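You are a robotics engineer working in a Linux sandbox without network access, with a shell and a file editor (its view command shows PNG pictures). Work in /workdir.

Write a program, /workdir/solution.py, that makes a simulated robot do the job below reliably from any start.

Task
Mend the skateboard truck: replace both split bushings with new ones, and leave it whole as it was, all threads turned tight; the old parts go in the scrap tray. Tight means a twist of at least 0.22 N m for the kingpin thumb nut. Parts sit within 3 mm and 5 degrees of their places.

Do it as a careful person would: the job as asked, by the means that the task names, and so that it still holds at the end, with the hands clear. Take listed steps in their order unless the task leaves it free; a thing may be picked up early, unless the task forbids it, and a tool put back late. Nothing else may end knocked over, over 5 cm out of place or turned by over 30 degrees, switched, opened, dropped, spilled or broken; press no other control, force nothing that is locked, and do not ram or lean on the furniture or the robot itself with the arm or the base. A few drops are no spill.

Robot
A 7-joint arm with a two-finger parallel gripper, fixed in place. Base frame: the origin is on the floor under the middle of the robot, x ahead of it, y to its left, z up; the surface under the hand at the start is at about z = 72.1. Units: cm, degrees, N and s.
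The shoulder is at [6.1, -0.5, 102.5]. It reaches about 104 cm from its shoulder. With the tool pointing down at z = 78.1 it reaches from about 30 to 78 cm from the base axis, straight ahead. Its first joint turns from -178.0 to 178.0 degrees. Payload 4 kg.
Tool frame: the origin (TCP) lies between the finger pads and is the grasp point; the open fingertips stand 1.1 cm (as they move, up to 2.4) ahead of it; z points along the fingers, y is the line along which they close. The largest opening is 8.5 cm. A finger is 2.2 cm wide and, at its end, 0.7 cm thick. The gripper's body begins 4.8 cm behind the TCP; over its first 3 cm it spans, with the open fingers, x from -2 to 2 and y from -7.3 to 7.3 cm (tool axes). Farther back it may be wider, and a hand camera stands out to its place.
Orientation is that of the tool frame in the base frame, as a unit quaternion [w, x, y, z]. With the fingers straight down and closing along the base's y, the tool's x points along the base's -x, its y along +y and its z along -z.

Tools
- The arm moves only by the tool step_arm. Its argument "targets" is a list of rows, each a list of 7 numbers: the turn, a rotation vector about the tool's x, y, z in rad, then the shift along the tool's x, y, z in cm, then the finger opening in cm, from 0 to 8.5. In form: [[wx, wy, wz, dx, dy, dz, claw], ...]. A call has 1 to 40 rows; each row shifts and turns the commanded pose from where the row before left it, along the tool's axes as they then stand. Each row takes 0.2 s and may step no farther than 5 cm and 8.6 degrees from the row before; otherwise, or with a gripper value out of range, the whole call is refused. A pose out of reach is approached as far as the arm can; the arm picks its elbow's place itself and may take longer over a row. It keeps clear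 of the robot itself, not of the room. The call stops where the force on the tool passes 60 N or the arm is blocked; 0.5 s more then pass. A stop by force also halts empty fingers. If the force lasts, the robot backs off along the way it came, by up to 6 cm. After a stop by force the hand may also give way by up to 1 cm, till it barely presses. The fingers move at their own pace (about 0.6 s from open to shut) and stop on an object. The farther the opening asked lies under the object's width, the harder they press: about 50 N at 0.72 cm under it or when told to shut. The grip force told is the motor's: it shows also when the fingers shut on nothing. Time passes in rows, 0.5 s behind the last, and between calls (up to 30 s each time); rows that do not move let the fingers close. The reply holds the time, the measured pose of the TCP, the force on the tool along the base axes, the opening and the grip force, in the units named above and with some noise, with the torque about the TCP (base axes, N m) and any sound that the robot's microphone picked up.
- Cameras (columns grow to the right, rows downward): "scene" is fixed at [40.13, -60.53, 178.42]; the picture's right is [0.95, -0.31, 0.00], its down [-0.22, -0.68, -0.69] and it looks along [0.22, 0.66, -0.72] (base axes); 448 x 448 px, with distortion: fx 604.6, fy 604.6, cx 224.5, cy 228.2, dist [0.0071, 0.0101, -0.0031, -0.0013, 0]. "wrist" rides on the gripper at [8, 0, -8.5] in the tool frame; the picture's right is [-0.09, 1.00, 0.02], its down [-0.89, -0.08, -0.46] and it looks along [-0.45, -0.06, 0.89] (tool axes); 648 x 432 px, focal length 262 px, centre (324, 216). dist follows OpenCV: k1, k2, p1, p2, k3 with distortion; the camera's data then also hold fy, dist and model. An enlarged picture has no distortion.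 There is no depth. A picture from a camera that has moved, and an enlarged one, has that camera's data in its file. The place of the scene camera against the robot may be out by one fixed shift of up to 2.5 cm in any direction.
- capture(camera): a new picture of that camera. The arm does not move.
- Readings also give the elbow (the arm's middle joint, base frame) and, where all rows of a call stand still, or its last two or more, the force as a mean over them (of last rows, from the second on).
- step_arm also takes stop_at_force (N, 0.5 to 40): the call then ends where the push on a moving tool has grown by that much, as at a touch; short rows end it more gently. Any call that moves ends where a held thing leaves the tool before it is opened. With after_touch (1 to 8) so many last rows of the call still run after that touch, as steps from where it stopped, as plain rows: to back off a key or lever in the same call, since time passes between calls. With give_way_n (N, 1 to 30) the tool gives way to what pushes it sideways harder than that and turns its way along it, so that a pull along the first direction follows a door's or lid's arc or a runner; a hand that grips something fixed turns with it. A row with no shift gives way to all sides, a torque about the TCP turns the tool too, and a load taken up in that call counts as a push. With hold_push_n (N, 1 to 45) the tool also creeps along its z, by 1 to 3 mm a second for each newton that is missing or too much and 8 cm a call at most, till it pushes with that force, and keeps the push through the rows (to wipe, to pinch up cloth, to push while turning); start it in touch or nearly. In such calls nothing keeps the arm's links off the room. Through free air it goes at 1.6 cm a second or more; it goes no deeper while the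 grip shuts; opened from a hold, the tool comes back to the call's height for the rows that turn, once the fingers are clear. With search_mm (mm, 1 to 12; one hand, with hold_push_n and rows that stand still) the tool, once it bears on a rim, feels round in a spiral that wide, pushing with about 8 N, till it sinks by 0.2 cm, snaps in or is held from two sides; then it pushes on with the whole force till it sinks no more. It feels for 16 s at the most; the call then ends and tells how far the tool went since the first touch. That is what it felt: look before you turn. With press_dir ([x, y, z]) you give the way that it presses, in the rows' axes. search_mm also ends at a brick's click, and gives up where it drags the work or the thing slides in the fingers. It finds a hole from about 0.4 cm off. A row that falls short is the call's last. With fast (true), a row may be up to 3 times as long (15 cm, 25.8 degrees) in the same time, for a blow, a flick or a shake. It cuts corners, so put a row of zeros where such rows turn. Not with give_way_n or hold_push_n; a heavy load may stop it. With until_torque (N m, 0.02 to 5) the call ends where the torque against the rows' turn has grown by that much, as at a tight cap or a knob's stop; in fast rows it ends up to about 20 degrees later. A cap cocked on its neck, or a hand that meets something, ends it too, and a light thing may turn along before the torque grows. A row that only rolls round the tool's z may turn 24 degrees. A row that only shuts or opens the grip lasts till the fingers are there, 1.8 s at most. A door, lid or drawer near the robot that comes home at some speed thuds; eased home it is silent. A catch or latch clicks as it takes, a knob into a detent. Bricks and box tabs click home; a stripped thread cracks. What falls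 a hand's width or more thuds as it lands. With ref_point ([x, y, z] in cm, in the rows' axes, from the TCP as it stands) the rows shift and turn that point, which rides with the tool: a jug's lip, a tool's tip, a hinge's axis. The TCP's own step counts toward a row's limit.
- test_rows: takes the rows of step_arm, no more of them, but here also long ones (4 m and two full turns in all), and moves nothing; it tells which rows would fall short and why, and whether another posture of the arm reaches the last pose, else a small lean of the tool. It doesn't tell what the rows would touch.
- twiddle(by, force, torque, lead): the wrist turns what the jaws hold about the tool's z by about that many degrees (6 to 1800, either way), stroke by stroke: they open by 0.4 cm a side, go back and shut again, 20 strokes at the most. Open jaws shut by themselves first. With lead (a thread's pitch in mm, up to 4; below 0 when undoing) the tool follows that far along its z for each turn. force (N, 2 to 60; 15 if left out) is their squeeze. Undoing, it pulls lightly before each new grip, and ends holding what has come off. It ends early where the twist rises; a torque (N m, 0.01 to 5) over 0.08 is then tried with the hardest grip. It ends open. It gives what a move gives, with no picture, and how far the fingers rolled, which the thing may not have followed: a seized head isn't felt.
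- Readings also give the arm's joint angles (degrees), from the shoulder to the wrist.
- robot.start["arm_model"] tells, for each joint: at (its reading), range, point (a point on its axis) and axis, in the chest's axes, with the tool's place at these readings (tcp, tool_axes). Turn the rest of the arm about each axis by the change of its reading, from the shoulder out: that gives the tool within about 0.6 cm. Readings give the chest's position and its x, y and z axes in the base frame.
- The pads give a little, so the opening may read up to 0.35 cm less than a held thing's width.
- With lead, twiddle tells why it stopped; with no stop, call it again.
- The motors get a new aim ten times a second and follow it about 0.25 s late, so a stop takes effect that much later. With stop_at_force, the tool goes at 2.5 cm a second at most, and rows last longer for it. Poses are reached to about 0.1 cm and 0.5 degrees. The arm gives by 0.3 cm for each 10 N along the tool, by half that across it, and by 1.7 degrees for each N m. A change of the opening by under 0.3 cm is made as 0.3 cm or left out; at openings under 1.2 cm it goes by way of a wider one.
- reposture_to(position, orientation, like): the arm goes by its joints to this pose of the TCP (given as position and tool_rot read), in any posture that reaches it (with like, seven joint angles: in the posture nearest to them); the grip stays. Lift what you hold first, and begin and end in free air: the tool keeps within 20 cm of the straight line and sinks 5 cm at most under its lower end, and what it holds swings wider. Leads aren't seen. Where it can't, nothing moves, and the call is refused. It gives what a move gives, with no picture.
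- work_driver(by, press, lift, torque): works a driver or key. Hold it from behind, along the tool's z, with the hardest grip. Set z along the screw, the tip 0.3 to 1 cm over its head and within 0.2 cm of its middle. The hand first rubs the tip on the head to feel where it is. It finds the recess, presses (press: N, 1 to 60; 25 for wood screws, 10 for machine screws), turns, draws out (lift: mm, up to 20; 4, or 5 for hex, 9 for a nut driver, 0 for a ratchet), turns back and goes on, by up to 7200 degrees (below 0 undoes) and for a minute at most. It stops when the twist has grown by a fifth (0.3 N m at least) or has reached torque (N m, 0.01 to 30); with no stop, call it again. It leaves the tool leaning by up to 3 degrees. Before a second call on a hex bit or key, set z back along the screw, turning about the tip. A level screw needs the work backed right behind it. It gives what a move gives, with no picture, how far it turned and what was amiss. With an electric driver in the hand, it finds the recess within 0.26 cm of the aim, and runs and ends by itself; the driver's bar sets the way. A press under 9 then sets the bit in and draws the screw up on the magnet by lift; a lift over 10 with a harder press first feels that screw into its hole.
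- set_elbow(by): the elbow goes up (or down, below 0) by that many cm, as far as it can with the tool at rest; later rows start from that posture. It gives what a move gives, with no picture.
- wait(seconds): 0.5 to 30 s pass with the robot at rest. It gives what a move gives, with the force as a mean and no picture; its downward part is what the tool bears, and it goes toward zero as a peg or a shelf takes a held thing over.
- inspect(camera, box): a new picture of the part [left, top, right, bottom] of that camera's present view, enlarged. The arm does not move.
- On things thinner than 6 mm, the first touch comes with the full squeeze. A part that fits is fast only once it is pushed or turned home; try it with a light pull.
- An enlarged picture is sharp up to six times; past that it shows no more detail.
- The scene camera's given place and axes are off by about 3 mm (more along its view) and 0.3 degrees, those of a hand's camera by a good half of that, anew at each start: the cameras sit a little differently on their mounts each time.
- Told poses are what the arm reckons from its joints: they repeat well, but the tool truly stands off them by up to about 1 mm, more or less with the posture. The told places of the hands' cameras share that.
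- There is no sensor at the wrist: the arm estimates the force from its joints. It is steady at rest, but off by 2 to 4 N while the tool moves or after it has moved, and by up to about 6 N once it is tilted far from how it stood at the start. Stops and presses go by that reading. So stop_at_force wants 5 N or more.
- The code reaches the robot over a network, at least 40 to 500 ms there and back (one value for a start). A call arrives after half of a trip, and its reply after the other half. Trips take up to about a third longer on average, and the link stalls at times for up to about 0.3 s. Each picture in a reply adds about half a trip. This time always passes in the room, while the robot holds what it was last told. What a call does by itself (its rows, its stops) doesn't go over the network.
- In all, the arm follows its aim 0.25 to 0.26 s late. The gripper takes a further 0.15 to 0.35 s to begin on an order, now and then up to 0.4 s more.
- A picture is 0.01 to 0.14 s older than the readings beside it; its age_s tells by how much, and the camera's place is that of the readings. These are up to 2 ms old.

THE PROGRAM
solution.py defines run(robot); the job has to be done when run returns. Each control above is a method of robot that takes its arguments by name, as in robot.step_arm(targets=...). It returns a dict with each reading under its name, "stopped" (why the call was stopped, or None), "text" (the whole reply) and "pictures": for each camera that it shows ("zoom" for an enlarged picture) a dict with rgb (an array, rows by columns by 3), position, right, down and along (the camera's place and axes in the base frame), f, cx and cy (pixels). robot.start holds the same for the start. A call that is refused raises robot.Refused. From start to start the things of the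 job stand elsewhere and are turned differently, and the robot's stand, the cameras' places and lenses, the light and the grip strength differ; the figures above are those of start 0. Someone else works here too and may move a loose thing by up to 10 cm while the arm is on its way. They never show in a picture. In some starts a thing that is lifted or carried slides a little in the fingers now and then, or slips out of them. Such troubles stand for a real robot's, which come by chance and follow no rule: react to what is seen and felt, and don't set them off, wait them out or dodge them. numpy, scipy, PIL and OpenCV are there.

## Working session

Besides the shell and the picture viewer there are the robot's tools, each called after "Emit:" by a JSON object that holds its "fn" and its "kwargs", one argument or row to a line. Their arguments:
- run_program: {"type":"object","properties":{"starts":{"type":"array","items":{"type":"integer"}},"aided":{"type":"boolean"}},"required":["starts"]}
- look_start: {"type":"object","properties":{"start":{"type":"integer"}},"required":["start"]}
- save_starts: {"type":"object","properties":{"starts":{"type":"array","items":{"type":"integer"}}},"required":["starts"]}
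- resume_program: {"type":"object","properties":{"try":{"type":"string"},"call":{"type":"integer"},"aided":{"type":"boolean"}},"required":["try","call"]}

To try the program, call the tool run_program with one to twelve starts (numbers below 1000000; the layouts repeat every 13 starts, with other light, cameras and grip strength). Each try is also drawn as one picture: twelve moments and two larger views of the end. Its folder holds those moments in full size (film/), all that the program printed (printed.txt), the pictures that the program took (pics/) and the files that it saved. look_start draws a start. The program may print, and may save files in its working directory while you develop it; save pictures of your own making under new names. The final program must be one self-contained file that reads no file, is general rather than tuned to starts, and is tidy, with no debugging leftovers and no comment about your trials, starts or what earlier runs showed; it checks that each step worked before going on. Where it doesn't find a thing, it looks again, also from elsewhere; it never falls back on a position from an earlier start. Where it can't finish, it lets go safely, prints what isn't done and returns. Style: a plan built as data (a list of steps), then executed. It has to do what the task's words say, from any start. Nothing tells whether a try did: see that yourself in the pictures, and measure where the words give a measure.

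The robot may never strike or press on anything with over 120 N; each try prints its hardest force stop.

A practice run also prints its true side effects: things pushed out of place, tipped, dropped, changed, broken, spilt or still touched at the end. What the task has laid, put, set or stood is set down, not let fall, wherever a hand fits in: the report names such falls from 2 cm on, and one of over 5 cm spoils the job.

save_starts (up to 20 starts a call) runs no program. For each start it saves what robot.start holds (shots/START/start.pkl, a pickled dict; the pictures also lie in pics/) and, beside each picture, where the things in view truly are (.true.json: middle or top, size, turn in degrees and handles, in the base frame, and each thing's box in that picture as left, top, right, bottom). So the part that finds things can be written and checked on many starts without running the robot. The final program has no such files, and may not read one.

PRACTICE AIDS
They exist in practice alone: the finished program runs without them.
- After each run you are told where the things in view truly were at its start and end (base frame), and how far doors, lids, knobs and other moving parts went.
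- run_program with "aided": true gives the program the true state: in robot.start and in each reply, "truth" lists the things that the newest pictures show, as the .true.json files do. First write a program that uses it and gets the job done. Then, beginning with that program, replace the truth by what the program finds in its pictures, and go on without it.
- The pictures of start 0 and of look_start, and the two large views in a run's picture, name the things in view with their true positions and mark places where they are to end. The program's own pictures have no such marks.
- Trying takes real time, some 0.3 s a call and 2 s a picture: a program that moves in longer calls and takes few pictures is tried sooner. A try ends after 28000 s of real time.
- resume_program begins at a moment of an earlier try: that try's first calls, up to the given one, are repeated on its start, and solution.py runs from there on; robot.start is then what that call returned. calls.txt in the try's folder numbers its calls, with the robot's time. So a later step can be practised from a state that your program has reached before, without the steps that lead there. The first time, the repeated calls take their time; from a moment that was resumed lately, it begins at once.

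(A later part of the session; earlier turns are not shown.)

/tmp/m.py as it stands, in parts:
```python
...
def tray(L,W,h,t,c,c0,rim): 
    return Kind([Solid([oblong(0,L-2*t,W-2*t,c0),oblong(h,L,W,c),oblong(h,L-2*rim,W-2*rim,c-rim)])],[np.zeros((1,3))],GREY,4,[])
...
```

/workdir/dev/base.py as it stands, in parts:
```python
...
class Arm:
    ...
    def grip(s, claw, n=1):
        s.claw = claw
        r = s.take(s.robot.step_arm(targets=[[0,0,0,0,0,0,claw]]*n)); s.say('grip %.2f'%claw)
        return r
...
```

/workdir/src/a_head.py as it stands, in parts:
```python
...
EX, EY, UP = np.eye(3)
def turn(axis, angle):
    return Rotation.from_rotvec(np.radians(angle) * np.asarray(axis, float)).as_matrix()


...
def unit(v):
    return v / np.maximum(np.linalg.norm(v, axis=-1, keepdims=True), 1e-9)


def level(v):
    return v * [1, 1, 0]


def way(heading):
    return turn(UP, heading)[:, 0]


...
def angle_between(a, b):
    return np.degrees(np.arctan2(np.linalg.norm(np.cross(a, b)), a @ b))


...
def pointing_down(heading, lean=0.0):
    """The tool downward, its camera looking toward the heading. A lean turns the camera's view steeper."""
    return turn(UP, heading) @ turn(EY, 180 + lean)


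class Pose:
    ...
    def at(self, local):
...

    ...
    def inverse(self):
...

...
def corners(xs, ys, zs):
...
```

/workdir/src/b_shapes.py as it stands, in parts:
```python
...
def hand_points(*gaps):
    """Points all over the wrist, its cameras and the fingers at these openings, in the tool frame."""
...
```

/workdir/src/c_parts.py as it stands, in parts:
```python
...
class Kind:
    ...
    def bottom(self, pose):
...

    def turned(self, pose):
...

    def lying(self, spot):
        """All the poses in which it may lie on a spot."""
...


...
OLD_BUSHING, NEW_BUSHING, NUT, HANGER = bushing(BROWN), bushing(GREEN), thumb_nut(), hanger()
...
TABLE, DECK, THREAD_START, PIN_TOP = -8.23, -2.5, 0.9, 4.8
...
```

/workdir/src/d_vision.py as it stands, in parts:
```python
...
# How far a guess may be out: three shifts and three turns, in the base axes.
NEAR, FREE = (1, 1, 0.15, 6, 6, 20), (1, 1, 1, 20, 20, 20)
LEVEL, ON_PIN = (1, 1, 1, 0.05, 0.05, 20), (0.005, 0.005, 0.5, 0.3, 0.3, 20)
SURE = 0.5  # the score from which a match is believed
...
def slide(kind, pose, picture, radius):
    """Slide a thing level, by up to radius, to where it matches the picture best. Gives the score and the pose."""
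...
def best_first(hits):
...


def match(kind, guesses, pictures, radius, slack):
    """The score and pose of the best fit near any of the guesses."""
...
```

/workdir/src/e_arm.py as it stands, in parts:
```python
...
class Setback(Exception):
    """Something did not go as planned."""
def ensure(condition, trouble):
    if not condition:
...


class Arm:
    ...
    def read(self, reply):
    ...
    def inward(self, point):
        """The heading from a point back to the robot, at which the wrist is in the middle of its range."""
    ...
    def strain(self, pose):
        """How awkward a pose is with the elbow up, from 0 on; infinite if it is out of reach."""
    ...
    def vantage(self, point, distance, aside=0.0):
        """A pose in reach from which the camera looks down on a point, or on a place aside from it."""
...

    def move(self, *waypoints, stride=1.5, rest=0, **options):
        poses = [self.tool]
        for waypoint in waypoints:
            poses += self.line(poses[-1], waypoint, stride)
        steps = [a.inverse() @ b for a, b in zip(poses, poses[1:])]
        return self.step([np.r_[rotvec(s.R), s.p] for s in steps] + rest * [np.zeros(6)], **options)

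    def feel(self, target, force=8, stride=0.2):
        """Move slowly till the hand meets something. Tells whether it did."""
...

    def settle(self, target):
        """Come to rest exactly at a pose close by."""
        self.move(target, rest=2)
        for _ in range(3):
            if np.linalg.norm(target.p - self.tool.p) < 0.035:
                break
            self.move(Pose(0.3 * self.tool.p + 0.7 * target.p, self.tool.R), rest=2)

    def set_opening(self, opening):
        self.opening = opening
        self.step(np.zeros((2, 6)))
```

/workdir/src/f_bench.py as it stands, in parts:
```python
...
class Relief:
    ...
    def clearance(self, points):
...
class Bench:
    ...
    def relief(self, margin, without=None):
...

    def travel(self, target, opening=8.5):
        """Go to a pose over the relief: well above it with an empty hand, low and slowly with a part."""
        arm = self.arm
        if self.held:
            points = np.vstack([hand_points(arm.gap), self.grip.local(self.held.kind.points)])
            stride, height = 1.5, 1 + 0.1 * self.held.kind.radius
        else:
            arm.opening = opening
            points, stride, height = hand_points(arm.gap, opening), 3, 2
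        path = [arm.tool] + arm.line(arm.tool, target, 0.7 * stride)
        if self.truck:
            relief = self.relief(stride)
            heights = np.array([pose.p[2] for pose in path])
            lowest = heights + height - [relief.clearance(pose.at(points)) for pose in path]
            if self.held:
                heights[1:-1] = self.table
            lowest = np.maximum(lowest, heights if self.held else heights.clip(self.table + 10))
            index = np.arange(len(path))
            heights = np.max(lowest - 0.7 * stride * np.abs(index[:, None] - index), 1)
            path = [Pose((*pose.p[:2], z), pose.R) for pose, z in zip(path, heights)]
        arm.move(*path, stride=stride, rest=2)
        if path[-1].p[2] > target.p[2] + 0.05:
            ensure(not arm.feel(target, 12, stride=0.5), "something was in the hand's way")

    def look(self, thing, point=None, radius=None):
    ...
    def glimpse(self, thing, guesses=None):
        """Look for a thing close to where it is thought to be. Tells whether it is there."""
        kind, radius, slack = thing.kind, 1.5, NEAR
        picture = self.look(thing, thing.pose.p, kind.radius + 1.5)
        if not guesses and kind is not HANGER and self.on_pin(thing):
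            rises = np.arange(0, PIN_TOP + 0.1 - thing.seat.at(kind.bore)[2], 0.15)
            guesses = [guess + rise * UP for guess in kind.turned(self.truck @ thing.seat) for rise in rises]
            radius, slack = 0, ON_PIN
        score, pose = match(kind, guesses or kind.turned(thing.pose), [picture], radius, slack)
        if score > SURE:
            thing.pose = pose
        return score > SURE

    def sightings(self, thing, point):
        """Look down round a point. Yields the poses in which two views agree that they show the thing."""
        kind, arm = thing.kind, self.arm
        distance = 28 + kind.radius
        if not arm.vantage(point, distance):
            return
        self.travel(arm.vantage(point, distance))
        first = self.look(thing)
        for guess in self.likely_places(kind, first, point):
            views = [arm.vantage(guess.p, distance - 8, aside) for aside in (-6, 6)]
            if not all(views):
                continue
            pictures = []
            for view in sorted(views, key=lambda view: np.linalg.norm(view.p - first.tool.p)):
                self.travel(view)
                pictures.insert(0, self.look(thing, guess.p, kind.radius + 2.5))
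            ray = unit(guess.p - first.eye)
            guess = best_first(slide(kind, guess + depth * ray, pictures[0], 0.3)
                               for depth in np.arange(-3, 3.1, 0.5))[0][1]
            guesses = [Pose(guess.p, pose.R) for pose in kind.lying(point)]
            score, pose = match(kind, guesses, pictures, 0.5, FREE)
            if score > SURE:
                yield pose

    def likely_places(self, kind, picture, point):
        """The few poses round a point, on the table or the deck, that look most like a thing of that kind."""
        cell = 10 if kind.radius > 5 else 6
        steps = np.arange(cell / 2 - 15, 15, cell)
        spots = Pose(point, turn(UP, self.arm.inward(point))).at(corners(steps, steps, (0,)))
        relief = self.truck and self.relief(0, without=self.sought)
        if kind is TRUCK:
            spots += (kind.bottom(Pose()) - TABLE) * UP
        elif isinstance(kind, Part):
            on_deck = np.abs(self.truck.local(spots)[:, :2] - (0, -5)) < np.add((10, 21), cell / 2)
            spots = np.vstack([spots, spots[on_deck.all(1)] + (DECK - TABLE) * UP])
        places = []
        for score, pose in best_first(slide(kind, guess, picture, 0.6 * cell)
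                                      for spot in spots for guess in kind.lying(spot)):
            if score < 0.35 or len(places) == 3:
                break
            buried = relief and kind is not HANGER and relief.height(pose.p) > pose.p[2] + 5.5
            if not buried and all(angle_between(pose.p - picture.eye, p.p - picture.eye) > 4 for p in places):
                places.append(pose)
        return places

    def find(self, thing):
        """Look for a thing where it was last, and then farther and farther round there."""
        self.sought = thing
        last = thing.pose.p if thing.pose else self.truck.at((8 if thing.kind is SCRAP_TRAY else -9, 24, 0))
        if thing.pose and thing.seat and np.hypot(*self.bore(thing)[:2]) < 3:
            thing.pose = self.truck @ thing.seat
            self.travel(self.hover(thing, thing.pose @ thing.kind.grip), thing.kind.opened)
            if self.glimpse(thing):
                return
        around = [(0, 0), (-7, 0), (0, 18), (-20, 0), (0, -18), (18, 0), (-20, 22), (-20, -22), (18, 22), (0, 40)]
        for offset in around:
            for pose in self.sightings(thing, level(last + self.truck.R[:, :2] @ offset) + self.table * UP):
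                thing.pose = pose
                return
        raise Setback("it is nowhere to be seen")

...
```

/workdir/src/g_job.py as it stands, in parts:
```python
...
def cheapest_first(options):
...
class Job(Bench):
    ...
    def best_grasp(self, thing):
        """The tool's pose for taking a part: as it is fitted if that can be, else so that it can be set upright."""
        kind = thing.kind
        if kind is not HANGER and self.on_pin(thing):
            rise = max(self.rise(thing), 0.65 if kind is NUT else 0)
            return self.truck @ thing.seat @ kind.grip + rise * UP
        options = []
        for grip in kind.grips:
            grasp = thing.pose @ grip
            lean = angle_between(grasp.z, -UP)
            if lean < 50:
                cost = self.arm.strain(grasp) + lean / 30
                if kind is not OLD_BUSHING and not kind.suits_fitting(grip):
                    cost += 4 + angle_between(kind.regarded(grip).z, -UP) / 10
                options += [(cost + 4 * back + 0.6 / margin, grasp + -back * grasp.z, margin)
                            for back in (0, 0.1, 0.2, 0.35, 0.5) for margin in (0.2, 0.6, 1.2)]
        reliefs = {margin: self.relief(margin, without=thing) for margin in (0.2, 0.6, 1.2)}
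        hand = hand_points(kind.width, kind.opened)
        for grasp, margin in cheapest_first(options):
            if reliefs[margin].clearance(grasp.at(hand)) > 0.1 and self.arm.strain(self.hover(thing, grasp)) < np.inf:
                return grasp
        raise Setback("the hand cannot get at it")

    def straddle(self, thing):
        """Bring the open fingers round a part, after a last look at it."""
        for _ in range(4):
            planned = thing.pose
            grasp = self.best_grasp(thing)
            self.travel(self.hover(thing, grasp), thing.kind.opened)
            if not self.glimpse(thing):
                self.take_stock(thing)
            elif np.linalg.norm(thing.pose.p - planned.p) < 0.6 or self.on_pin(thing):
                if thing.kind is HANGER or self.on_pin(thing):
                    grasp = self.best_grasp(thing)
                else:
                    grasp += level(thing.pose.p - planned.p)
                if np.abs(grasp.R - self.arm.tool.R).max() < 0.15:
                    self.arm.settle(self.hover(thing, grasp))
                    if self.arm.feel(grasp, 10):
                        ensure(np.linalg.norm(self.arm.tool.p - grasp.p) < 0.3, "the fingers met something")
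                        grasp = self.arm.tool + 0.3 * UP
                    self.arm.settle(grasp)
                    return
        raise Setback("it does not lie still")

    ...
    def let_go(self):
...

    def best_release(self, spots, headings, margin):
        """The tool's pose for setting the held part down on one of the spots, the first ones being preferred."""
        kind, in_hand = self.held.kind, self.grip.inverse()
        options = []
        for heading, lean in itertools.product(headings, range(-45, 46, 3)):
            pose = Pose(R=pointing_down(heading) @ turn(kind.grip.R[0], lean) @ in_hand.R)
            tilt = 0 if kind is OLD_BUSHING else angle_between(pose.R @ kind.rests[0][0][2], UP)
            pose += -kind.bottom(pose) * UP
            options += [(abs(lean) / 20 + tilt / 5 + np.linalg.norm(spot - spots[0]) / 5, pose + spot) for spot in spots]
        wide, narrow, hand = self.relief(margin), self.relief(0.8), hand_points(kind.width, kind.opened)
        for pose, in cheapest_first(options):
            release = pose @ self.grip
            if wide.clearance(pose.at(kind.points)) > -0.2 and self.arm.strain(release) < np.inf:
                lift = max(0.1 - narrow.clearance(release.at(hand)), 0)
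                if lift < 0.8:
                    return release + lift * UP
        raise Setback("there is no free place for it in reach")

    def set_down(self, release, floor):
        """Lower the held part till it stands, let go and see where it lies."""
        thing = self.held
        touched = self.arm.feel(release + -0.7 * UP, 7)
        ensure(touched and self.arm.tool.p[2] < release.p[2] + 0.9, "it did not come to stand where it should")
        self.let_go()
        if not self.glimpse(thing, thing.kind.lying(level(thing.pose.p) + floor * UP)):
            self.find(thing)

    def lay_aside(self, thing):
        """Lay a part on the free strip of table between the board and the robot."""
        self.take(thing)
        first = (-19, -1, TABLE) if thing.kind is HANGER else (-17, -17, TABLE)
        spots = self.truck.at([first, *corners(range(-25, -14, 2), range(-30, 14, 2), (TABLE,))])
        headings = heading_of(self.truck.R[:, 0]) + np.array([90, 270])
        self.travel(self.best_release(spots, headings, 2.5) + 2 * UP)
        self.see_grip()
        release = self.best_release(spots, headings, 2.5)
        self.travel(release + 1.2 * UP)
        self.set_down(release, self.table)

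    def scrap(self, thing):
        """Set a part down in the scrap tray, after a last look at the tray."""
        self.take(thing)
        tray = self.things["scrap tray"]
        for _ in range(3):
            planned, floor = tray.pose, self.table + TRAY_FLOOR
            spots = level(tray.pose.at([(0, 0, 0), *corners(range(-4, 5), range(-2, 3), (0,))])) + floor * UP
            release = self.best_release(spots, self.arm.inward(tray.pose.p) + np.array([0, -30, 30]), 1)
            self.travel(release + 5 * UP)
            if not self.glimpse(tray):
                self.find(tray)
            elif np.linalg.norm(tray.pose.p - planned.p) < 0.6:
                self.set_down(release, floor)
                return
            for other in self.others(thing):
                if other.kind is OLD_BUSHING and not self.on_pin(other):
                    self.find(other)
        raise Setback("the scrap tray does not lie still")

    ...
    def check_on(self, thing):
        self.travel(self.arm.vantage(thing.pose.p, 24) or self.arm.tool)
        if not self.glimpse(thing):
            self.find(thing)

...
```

```bash
cd /workdir && cat runs/017_start0/log.txt
```

```text
far [68.87  8.54 98.11] e [0.01 0.09 0.03] [0. 0. 0.]
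rest [68.86  8.55 98.12] e [0.02 0.1  0.02] [0. 0. 0.]
rest [68.86  8.55 98.11] e [0.02 0.1  0.03] [0. 0. 0.]
rest [68.86  8.55 98.11] e [0.02 0.1  0.03] [0. 0. 0.]
x 0.02 [68.86  8.55 98.11] e [0.   0.1  0.03] [0. 0. 0.]
x 0.02 [68.86  8.55 98.11] e [-0.02  0.1   0.03] [0. 0. 0.]
x 0.02 [68.86  8.55 98.11] e [-0.04  0.1   0.03] [0. 0. 0.]
x 0.02 [68.86  8.55 98.11] e [-0.06  0.1   0.03] [0. 0. 0.]
x 0.02 [68.75  8.55 98.13] e [0.03 0.1  0.01] [0. 0. 0.]
x 0.02 [68.75  8.55 98.12] e [0.01 0.1  0.02] [0. 0. 0.]
x 0.02 [68.72  8.45 98.12] e [ 0.02 -0.    0.02] [0. 0. 0.]
x 0.02 [68.72  8.46 98.11] e [-0.    0.01  0.03] [0. 0. 0.]
x 0.05 [68.65  8.5  98.11] e [0.02 0.05 0.03] [0. 0. 0.]
x 0.05 [68.65  8.5  98.1 ] e [-0.03  0.05  0.04] [0. 0. 0.]
x 0.05 [68.54  8.5  98.15] e [ 0.03   0.049 -0.011] [0. 0. 0.]
x 0.05 [68.54  8.5  98.13] e [-0.02   0.049  0.009] [0. 0. 0.]
x 0.05 [68.46  8.55 98.14] e [ 0.01   0.099 -0.001] [0. 0. 0.]
x 0.05 [68.46  8.55 98.12] e [-0.04   0.099  0.019] [0. 0. 0.]
x 0.05 [68.33  8.48 98.13] e [0.04  0.029 0.009] [0. 0. 0.]
x 0.05 [68.33  8.48 98.12] e [-0.01   0.029  0.019] [0. 0. 0.]
x 0.11 [68.22  8.51 98.13] e [-0.01   0.059  0.009] [0. 0. 0.]
x 0.11 [68.08  8.45 98.13] e [ 0.02  -0.002  0.008] [0. 0. 0.]
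x 0.11 [68.01  8.49 98.14] e [-0.02   0.038 -0.002] [0. 0. 0.]
x 0.11 [67.89  8.51 98.14] e [-0.01   0.058 -0.002] [0. 0. 0.]
x 0.11 [67.75  8.46 98.1 ] e [0.02  0.008 0.038] [0. 0. 0.]
x 0.11 [67.67  8.5  98.13] e [-0.01   0.048  0.008] [0. 0. 0.]
x 0.11 [67.57  8.52 98.13] e [-0.02   0.067  0.007] [0. 0. 0.]
x 0.11 [67.46  8.51 98.11] e [-0.02   0.057  0.027] [-0.    -0.    -0.115]
x 0.2 [67.25  8.52 98.16] e [-0.01   0.067 -0.023] [0. 0. 0.]
x 0.2 [67.04  8.5  98.14] e [-0.     0.046 -0.004] [0. 0. 0.]
x 0.2 [66.85  8.56 98.13] e [-0.01   0.106  0.006] [0. 0. 0.]
x 0.2 [66.62  8.47 98.1 ] e [0.02  0.015 0.035] [0. 0. 0.]
x 0.2 [66.45  8.52 98.09] e [-0.01   0.065  0.045] [0. 0. 0.]
x 0.2 [66.23  8.51 98.1 ] e [0.01  0.055 0.035] [0. 0. 0.]
x 0.2 [65.99  8.47 98.11] e [0.05  0.014 0.024] [0. 0. 0.]
x 0.2 [65.82  8.52 98.09] e [0.02  0.064 0.044] [0. 0. 0.]
feel [65.85  8.55 97.1 ] e [-0.008  0.094  0.034] [0. 0. 0.]
feel [65.8   8.54 98.12] e [0.04  0.084 0.014] [0. 0. 0.]
feel [65.84  8.51 97.06] e [0.002 0.054 0.074] [0. 0. 0.]
feel [65.81  8.51 98.14] e [ 0.03   0.054 -0.006] [0. 0. 0.]
feel [65.79  8.5  97.1 ] e [0.052 0.044 0.034] [0. 0. 0.]
feel [65.83  8.48 98.11] e [0.01  0.024 0.024] [0. 0. 0.]
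feel [65.82  8.49 97.13] e [0.022 0.034 0.004] [0. 0. 0.]
feel [65.78  8.48 98.15] e [ 0.06   0.024 -0.016] [0. 0. 0.]
z [65.83  8.48 97.13] e [0.012 0.024 0.004] [0. 0. 0.]
z [65.82  8.5  98.18] e [ 0.02   0.044 -0.046] [0. 0. 0.]
z [65.82  8.51 97.12] e [0.022 0.054 0.014] [0. 0. 0.]
z [65.78  8.49 98.12] e [0.06  0.034 0.014] [0. 0. 0.]
z [65.82  8.52 97.13] e [0.022 0.064 0.004] [0. 0. 0.]
z [65.85  8.46 98.11] e [-0.01   0.004  0.024] [0. 0. 0.]
z [65.83  8.46 97.08] e [0.012 0.004 0.054] [0. 0. 0.]
z [65.86  8.54 98.14] e [-0.02   0.084 -0.006] [0. 0. 0.]
z slow [65.82  8.53 97.59] e [0.021 0.074 0.044] [0. 0. 0.]
z slow [65.84  8.55 98.14] e [ 0.     0.094 -0.006] [0. 0. 0.]
z slow [65.82  8.55 97.61] e [0.021 0.094 0.024] [0. 0. 0.]
z slow [65.82  8.54 98.17] e [ 0.02   0.084 -0.036] [0. 0. 0.]
z slow [65.81  8.53 97.61] e [0.031 0.074 0.024] [0. 0. 0.]
z slow [65.81  8.52 98.06] e [0.03  0.064 0.074] [0. 0. 0.]
z rest8 [65.8   8.54 97.13] e [0.042 0.084 0.004] [0. 0. 0.]
z rest8 [65.8   8.52 98.15] e [ 0.04   0.064 -0.016] [0. 0. 0.]
z rest8 [65.82  8.53 97.11] e [0.022 0.074 0.024] [0. 0. 0.]
z rest8 [65.78  8.52 98.13] e [0.06  0.064 0.004] [0. 0. 0.]
z rest8 [65.85  8.49 97.1 ] e [-0.008  0.034  0.034] [0. 0. 0.]
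z rest8 [65.82  8.47 98.1 ] e [0.02  0.014 0.034] [0. 0. 0.]
```

```bash
cd /workdir && python3 - <<'EOF'
import re
def sub(f, a, b, n=1):
    s=open(f).read(); assert s.count(a)>=1, (f,a); s=s.replace(a,b) if n==0 else s.replace(a,b,n); open(f,'w').write(s)
e='src/e_arm.py'; f='src/f_bench.py'; g='src/g_job.py'
s=open(e).read()
i=s.index('    def settle'); j=s.index('    def set_opening')
open(e,'w').write(s[:i]+s[j:])
sub(e,'''    def move(self, *waypoints, stride=1.5, rest=0, **options):''','''    def move(self, *waypoints, stride=1.5, **options):''')
sub(e,'''+ rest * [np.zeros(6)], **options)''','''+ [np.zeros(6)], **options)''')
sub(g,'.settle(','.move(',0)
sub(g,', rest=2','',0); sub(f,', rest=2','',0)
sub(f,'''    def travel(self, target, opening=8.5):
        """Go to a pose over the relief: well above it with an empty hand, low and slowly with a part."""''','''    def pass_over(self, target, opening=8.5):
        """Go to a pose, or as close above it as is safe: high with an empty hand, low and slowly with a part."""''')
sub(f,'''        if path[-1].p[2] > target.p[2] + 0.05:
            ensure(not arm.feel(target, 12, stride=0.5), "something was in the hand's way")
''','''
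    def travel(self, target, opening=8.5):
        self.pass_over(target, opening)
        if self.arm.tool.p[2] > target.p[2] + 0.15:
            ensure(not self.arm.feel(target, 12, stride=0.5), "something was in the hand's way")
''')
sub(f,'self.travel(arm.vantage(','self.pass_over(arm.vantage(',0)
sub(g,'self.travel(self.arm.vantage(','self.pass_over(self.arm.vantage(',0)
sub(f,'self.travel(view)','self.pass_over(view)')
sub(f,'self.likely_places(kind, first, point)','self.likely_places(thing, first, point)')
sub(f,'''    def likely_places(self, kind, picture, point):
        """The few poses round a point, on the table or the deck, that look most like a thing of that kind."""
''','''    def likely_places(self, thing, picture, point):
        """The few poses round a point, on the table or the deck, that look most like the thing."""
        kind = thing.kind
''')
sub(f,'without=self.sought','without=thing')
sub(f,'        self.sought = thing\n','')
sub(f,'''            ray = unit(guess.p - first.eye)
            guess = best_first(slide(kind, guess + depth * ray, pictures[0], 0.3)
                               for depth in np.arange(-3, 3.1, 0.5))[0][1]
            guesses = [Pose(guess.p, pose.R) for pose in kind.lying(point)]
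            score, pose = match(kind, guesses, pictures, 0.5, FREE)
''','''            if isinstance(kind, Tray):
                score, pose = match(kind, kind.turned(guess), pictures, 1.5, FLAT)
            else:
                ray = unit(guess.p - first.eye)
                guess = best_first(slide(kind, guess + depth * ray, pictures[0], 0.3)
                                   for depth in np.arange(-3, 3.1, 0.5))[0][1]
                score, pose = match(kind, [Pose(guess.p, pose.R) for pose in kind.lying(point)], pictures, 0.5, FREE)
''')
sub(f,'''        kind, radius, slack = thing.kind, 1.5, NEAR
''','''        kind, radius, slack = thing.kind, 1.5, NEAR if thing.seat else FLAT
''')
sub('src/d_vision.py','''NEAR, FREE = (1, 1, 0.15, 6, 6, 20), (1, 1, 1, 20, 20, 20)
''','''FREE, NEAR, FLAT = (1, 1, 1, 20, 20, 20), (1, 1, 0.15, 6, 6, 20), (1, 1, 0.02, 0.1, 0.1, 20)
''')
s=open(g).read()
i=s.index('    def best_release'); j=s.index('    def lay_aside')
s=s[:i]+'''    def best_release(self, spots, headings, margin):
        """The tool's pose for setting the held part down on one of the spots, as near the first as can be."""
        kind, in_hand = self.held.kind, self.grip.inverse()
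        hand = self.grip.at(hand_points(kind.width, kind.opened))
        options = []
        for heading, lean in itertools.product(headings, range(-45, 46, 3)):
            pose = Pose(R=pointing_down(heading) @ turn(kind.grip.R[0], lean) @ in_hand.R)
            tilt = 0 if kind is OLD_BUSHING else angle_between(pose.R @ kind.rests[0][0][2], UP)
            fall = max(kind.bottom(pose) - pose.at(hand)[:, 2].min(), 0)
            pose += (fall - kind.bottom(pose)) * UP
            cost = abs(lean) / 20 + tilt / 5 + 4 * fall
            options += [(cost + np.linalg.norm(spot - spots[0]) / 5, pose + spot) for spot in spots]
        wide, narrow = self.relief(margin), self.relief(0.6)
        for pose, in cheapest_first(options):
            if wide.clearance(pose.at(kind.points)) > -0.2 and self.arm.strain(pose @ self.grip) < np.inf:
                if narrow.clearance(pose.at(hand)) > -0.2:
                    return pose @ self.grip
        raise Setback("there is no free place for it in reach")

    def set_down(self, release, floor):
        """Lower the held part till it stands, let go and see where it lies."""
        thing = self.held
        touched = self.arm.feel(release + -0.8 * UP, 7)
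        ensure(touched and self.arm.tool.p[2] < release.p[2] + 0.9, "it did not come to stand where it should")
        self.let_go()
        if not self.glimpse(thing, thing.kind.lying(level(thing.pose.p) + floor * UP)):
            self.find(thing)

'''+s[j:]
open(g,'w').write(s)
sub(g,'(-17, -17, TABLE)','(-19, -20, TABLE)')
sub(g,'''            spots = level(tray.pose.at([(0, 0, 0), *corners(range(-4, 5), range(-2, 3), (0,))])) + floor * UP
            release = self.best_release(spots, self.arm.inward(tray.pose.p) + np.array([0, -30, 30]), 1)
''','''            inward = self.arm.inward(tray.pose.p)
            spots = [tray.pose.p - 2 * way(inward), *tray.pose.at(0.5 * corners(range(-8, 9), range(-5, 6), (0,)))]
            release = self.best_release(level(np.array(spots)) + floor * UP, inward + np.array([0, -30, 30]), 0.8)
''')
EOF
dev/build.sh dev/t_log.py dev/t_job.py
```

```text
1248 solution.py
```

Emit:
{"fn": "run_program", "kwargs": {
  "starts": [0,1,2,6,8,9],
  "aided": true
}}

```text
start 0: the program ran to its end; ended at 910 s after 229 calls; force stops 0; side effects: none; picture: runs/018_start0/film.png
truly, at the start (base frame, cm): barrel bushing middle [58.9, 24.2, 73.2], turned 16.0 degrees; wheeled truck hanger middle [73.2, 5.1, 82.7], turned -91.0 degrees; barrel bushing middle [57.0, 19.6, 73.2], turned -124.0 degrees; kingpin thumb nut middle [73.1, 2.9, 84.7], turned -91.0 degrees; split bushing middle [73.1, 2.9, 83.1], turned -91.0 degrees; scrap tray inside top [80.8, 26.8, 72.5], turned -75.0 degrees; spares tray middle [58.2, 20.1, 72.7], turned -93.0 degrees
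truly, at the end (base frame, cm): barrel bushing middle [73.1, 2.9, 81.1], turned -150.0 degrees; wheeled truck hanger middle [73.2, 5.1, 82.7], turned -91.0 degrees; barrel bushing middle [73.2, 2.9, 83.1], turned 129.0 degrees; kingpin thumb nut middle [73.1, 2.9, 84.7], turned 7.0 degrees; split bushing middle [79.6, 25.6, 73.2], turned 19.0 degrees; split bushing middle [82.4, 27.9, 73.2], turned 20.0 degrees; scrap tray inside top [80.9, 26.9, 72.5], turned -75.0 degrees; spares tray middle [58.2, 20.1, 72.7], turned -93.0 degrees; scrap tray middle [80.9, 26.9, 73.6], turned -75.0 degrees
Setback (lift off the hanger and lay it aside): it did not come to stand where it should
Done: both bushings are replaced, the nut is tight and the old ones lie in the scrap tray.

start 1: the program ran to its end; ended at 793 s after 218 calls; force stops 0; side effects: none; picture: runs/018_start1/film.png
truly, at the start (base frame, cm): barrel bushing middle [24.2, 61.7, 72.6], turned 2.0 degrees; wheeled truck hanger middle [50.7, 43.5, 82.1], turned -52.0 degrees; barrel bushing middle [24.3, 55.4, 72.6], turned 55.0 degrees; kingpin thumb nut middle [52.0, 41.8, 84.4], turned -150.0 degrees; split bushing middle [52.0, 41.8, 82.5], turned -52.0 degrees; scrap tray inside top [37.2, 68.3, 71.9], turned -38.0 degrees; spares tray middle [25.2, 58.2, 72.1], turned -66.0 degrees
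truly, at the end (base frame, cm): barrel bushing middle [52.1, 41.8, 82.5], turned -125.0 degrees; wheeled truck hanger middle [50.7, 43.6, 82.1], turned -52.0 degrees; kingpin thumb nut middle [52.0, 41.8, 84.1], turned 112.0 degrees; split bushing middle [37.2, 66.6, 72.6], turned 66.0 degrees; split bushing middle [37.7, 69.9, 72.6], turned 66.0 degrees; scrap tray inside top [37.2, 68.4, 71.9], turned -38.0 degrees; spares tray middle [25.2, 58.2, 72.1], turned -66.0 degrees
Done: both bushings are replaced, the nut is tight and the old ones lie in the scrap tray.

start 2: the program ran to its end; ended at 1000 s after 284 calls; force stops 0; side effects: none; picture: runs/018_start2/film.png
truly, at the start (base frame, cm): barrel bushing middle [54.7, 20.1, 72.6], turned -16.0 degrees; wheeled truck hanger middle [71.5, -0.4, 82.1], turned -92.0 degrees; barrel bushing middle [60.3, 12.1, 72.6], turned 99.0 degrees; kingpin thumb nut middle [71.4, -2.6, 84.1], turned -92.0 degrees; split bushing middle [71.4, -2.6, 82.4], turned -92.0 degrees; scrap tray inside top [77.9, 25.5, 71.9], turned -101.0 degrees
truly, at the end (base frame, cm): barrel bushing middle [71.4, -2.6, 80.4], turned -62.0 degrees; wheeled truck hanger middle [52.0, 17.1, 73.9], turned -5.0 degrees; barrel bushing middle [62.2, 14.2, 72.6], turned 80.0 degrees; kingpin thumb nut middle [51.5, -21.7, 72.4], turned 85.0 degrees; split bushing middle [76.7, 26.3, 72.6], turned -10.0 degrees; split bushing middle [80.0, 21.4, 72.6], turned 20.0 degrees; scrap tray inside top [78.0, 25.5, 71.9], turned -101.0 degrees; spares tray middle [62.7, 19.8, 72.1], turned -67.0 degrees; truck leaflet middle [96.9, 3.9, 84.7], turned -92.0 degrees; scrap tray middle [78.0, 25.5, 73.0], turned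 -101.0 degrees
Setback (fit the hanger): the fingers missed it
Setback (fit the hanger): the fingers missed it
Setback (fit the hanger): the fingers missed it
Setback (fit the hanger): the fingers missed it
Setback (fit the hanger): the fingers missed it
Setback (fit the hanger): the fingers missed it
Setback (fit the hanger): the fingers missed it
Setback (fit the hanger): the fingers missed it
Not done: fit the hanger; fit the new upper bushing; set the thumb nut on the thread; turn the thumb nut tight; check on the scrap tray; check that the upper split bushin

start 6: the program ran to its end; ended at 2223 s after 1265 calls; force stops 0; side effects: none; picture: runs/018_start6/film.png
truly, at the start (base frame, cm): barrel bushing middle [31.0, 56.8, 72.2], turned -59.0 degrees; wheeled truck hanger middle [50.2, 50.7, 81.7], turned -46.0 degrees; barrel bushing middle [35.4, 54.2, 72.2], turned 65.0 degrees; kingpin thumb nut middle [51.8, 49.1, 83.7], turned -46.0 degrees; split bushing middle [51.8, 49.1, 80.0], turned -46.0 degrees; split bushing middle [51.8, 49.1, 82.0], turned -46.0 degrees; scrap tray inside top [39.7, 74.1, 71.5], turned -40.0 degrees
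truly, at the end (base frame, cm): barrel bushing middle [31.0, 56.8, 72.2], turned -59.0 degrees; wheeled truck hanger middle [37.5, 37.2, 73.5], turned 45.0 degrees; barrel bushing middle [35.4, 54.2, 72.2], turned 65.0 degrees; kingpin thumb nut middle [52.0, 21.5, 72.0], turned 133.0 degrees; split bushing middle [51.7, 49.1, 80.0], turned -46.0 degrees; split bushing middle [40.7, 76.0, 72.2], turned 35.0 degrees; scrap tray inside top [39.8, 74.3, 71.5], turned -40.0 degrees; spares tray middle [33.7, 57.7, 71.7], turned -44.0 degrees; scrap tray middle [39.8, 74.3, 72.6], turned -40.0 degrees
Setback (scrap the lower split bushing): it is nowhere to be seen
Setback (scrap the lower split bushing): it is nowhere to be seen
Setback (scrap the lower split bushing): it is nowhere to be seen
Setback (scrap the lower split bushing): it is nowhere to be seen
Setback (scrap the lower split bushing): it is nowhere to be seen
Setback (scrap the lower split bushing): it is nowhere to be seen
Setback (scrap the lower split bushing): it is nowhere to be seen
Setback (scrap the lower split bushing): it is nowhere to be seen
Not done: scrap the lower split bushing; fit the new lower bushing; fit the hanger; fit the new upper bushing; set the thumb nut on the thread; turn the thumb nut tight;

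start 8: the program ran to its end; ended at 870 s after 236 calls; force stops 0; side effects: none; picture: runs/018_start8/film.png
truly, at the start (base frame, cm): barrel bushing middle [61.9, 40.0, 73.9], turned -86.0 degrees; wheeled truck hanger middle [65.7, 7.9, 83.4], turned -92.0 degrees; barrel bushing middle [58.8, 34.4, 73.9], turned -119.0 degrees; kingpin thumb nut middle [65.6, 5.7, 85.4], turned 38.0 degrees; split bushing middle [65.6, 5.7, 83.7], turned -92.0 degrees; scrap tray inside top [72.7, 30.9, 73.2], turned -93.0 degrees
truly, at the end (base frame, cm): barrel bushing middle [65.7, 5.7, 83.7], turned -162.0 degrees; wheeled truck hanger middle [65.8, 7.9, 83.4], turned -91.0 degrees; kingpin thumb nut middle [65.6, 5.7, 85.4], turned -45.0 degrees; split bushing middle [72.2, 28.4, 73.9], turned 55.0 degrees; split bushing middle [75.8, 30.0, 73.9], turned 54.0 degrees; scrap tray inside top [72.8, 31.0, 73.2], turned -93.0 degrees; scrap tray middle [72.8, 31.0, 74.3], turned -93.0 degrees; truck leaflet middle [91.9, 4.5, 86.1], turned -92.0 degrees; spares tray middle [58.8, 39.1, 73.4], turned -115.0 degrees
Setback (lift off the hanger and lay it aside): it did not come to stand where it should
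Setback (fit the new lower bushing): it is not to be seen on its seat
Done: both bushings are replaced, the nut is tight and the old ones lie in the scrap tray.

start 9: the program ran to its end; ended at 1050 s after 397 calls; force stops 0; side effects: none; picture: runs/018_start9/film.png
truly, at the start (base frame, cm): barrel bushing middle [57.1, 43.9, 72.3], turned 72.0 degrees; wheeled truck hanger middle [71.8, 21.3, 81.8], turned -85.0 degrees; barrel bushing middle [59.1, 37.2, 72.3], turned 126.0 degrees; kingpin thumb nut middle [72.0, 19.2, 83.9], turned -85.0 degrees; split bushing middle [72.0, 19.2, 80.2], turned -85.0 degrees; split bushing middle [72.0, 19.2, 82.2], turned -85.0 degrees; scrap tray inside top [76.8, 51.0, 71.6], turned -99.0 degrees
truly, at the end (base frame, cm): barrel bushing middle [72.1, 19.2, 82.2], turned -58.0 degrees; wheeled truck hanger middle [71.8, 21.3, 81.8], turned -85.0 degrees; barrel bushing middle [72.0, 19.1, 80.2], turned -5.0 degrees; split bushing middle [75.7, 50.4, 72.3], turned 37.0 degrees; split bushing middle [78.7, 52.3, 72.3], turned 34.0 degrees; scrap tray inside top [77.0, 51.2, 71.6], turned -99.0 degrees; spares tray middle [59.2, 40.9, 71.8], turned -46.0 degrees
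Setback (fit the new upper bushing): it is not to be seen on its seat
Setback (fit the new upper bushing): a pose was out of reach
Setback (fit the new upper bushing): a pose was out of reach
Setback (fit the new upper bushing): a pose was out of reach
Setback (fit the new upper bushing): it is nowhere to be seen
Setback (fit the new upper bushing): it is nowhere to be seen
Setback (fit the new upper bushing): it is nowhere to be seen
Setback (fit the new upper bushing): it is nowhere to be seen
Not done: fit the new upper bushing; set the thumb nut on the thread; turn the thumb nut tight; check on the scrap tray; check that the upper split bushing lies in it; ch
```

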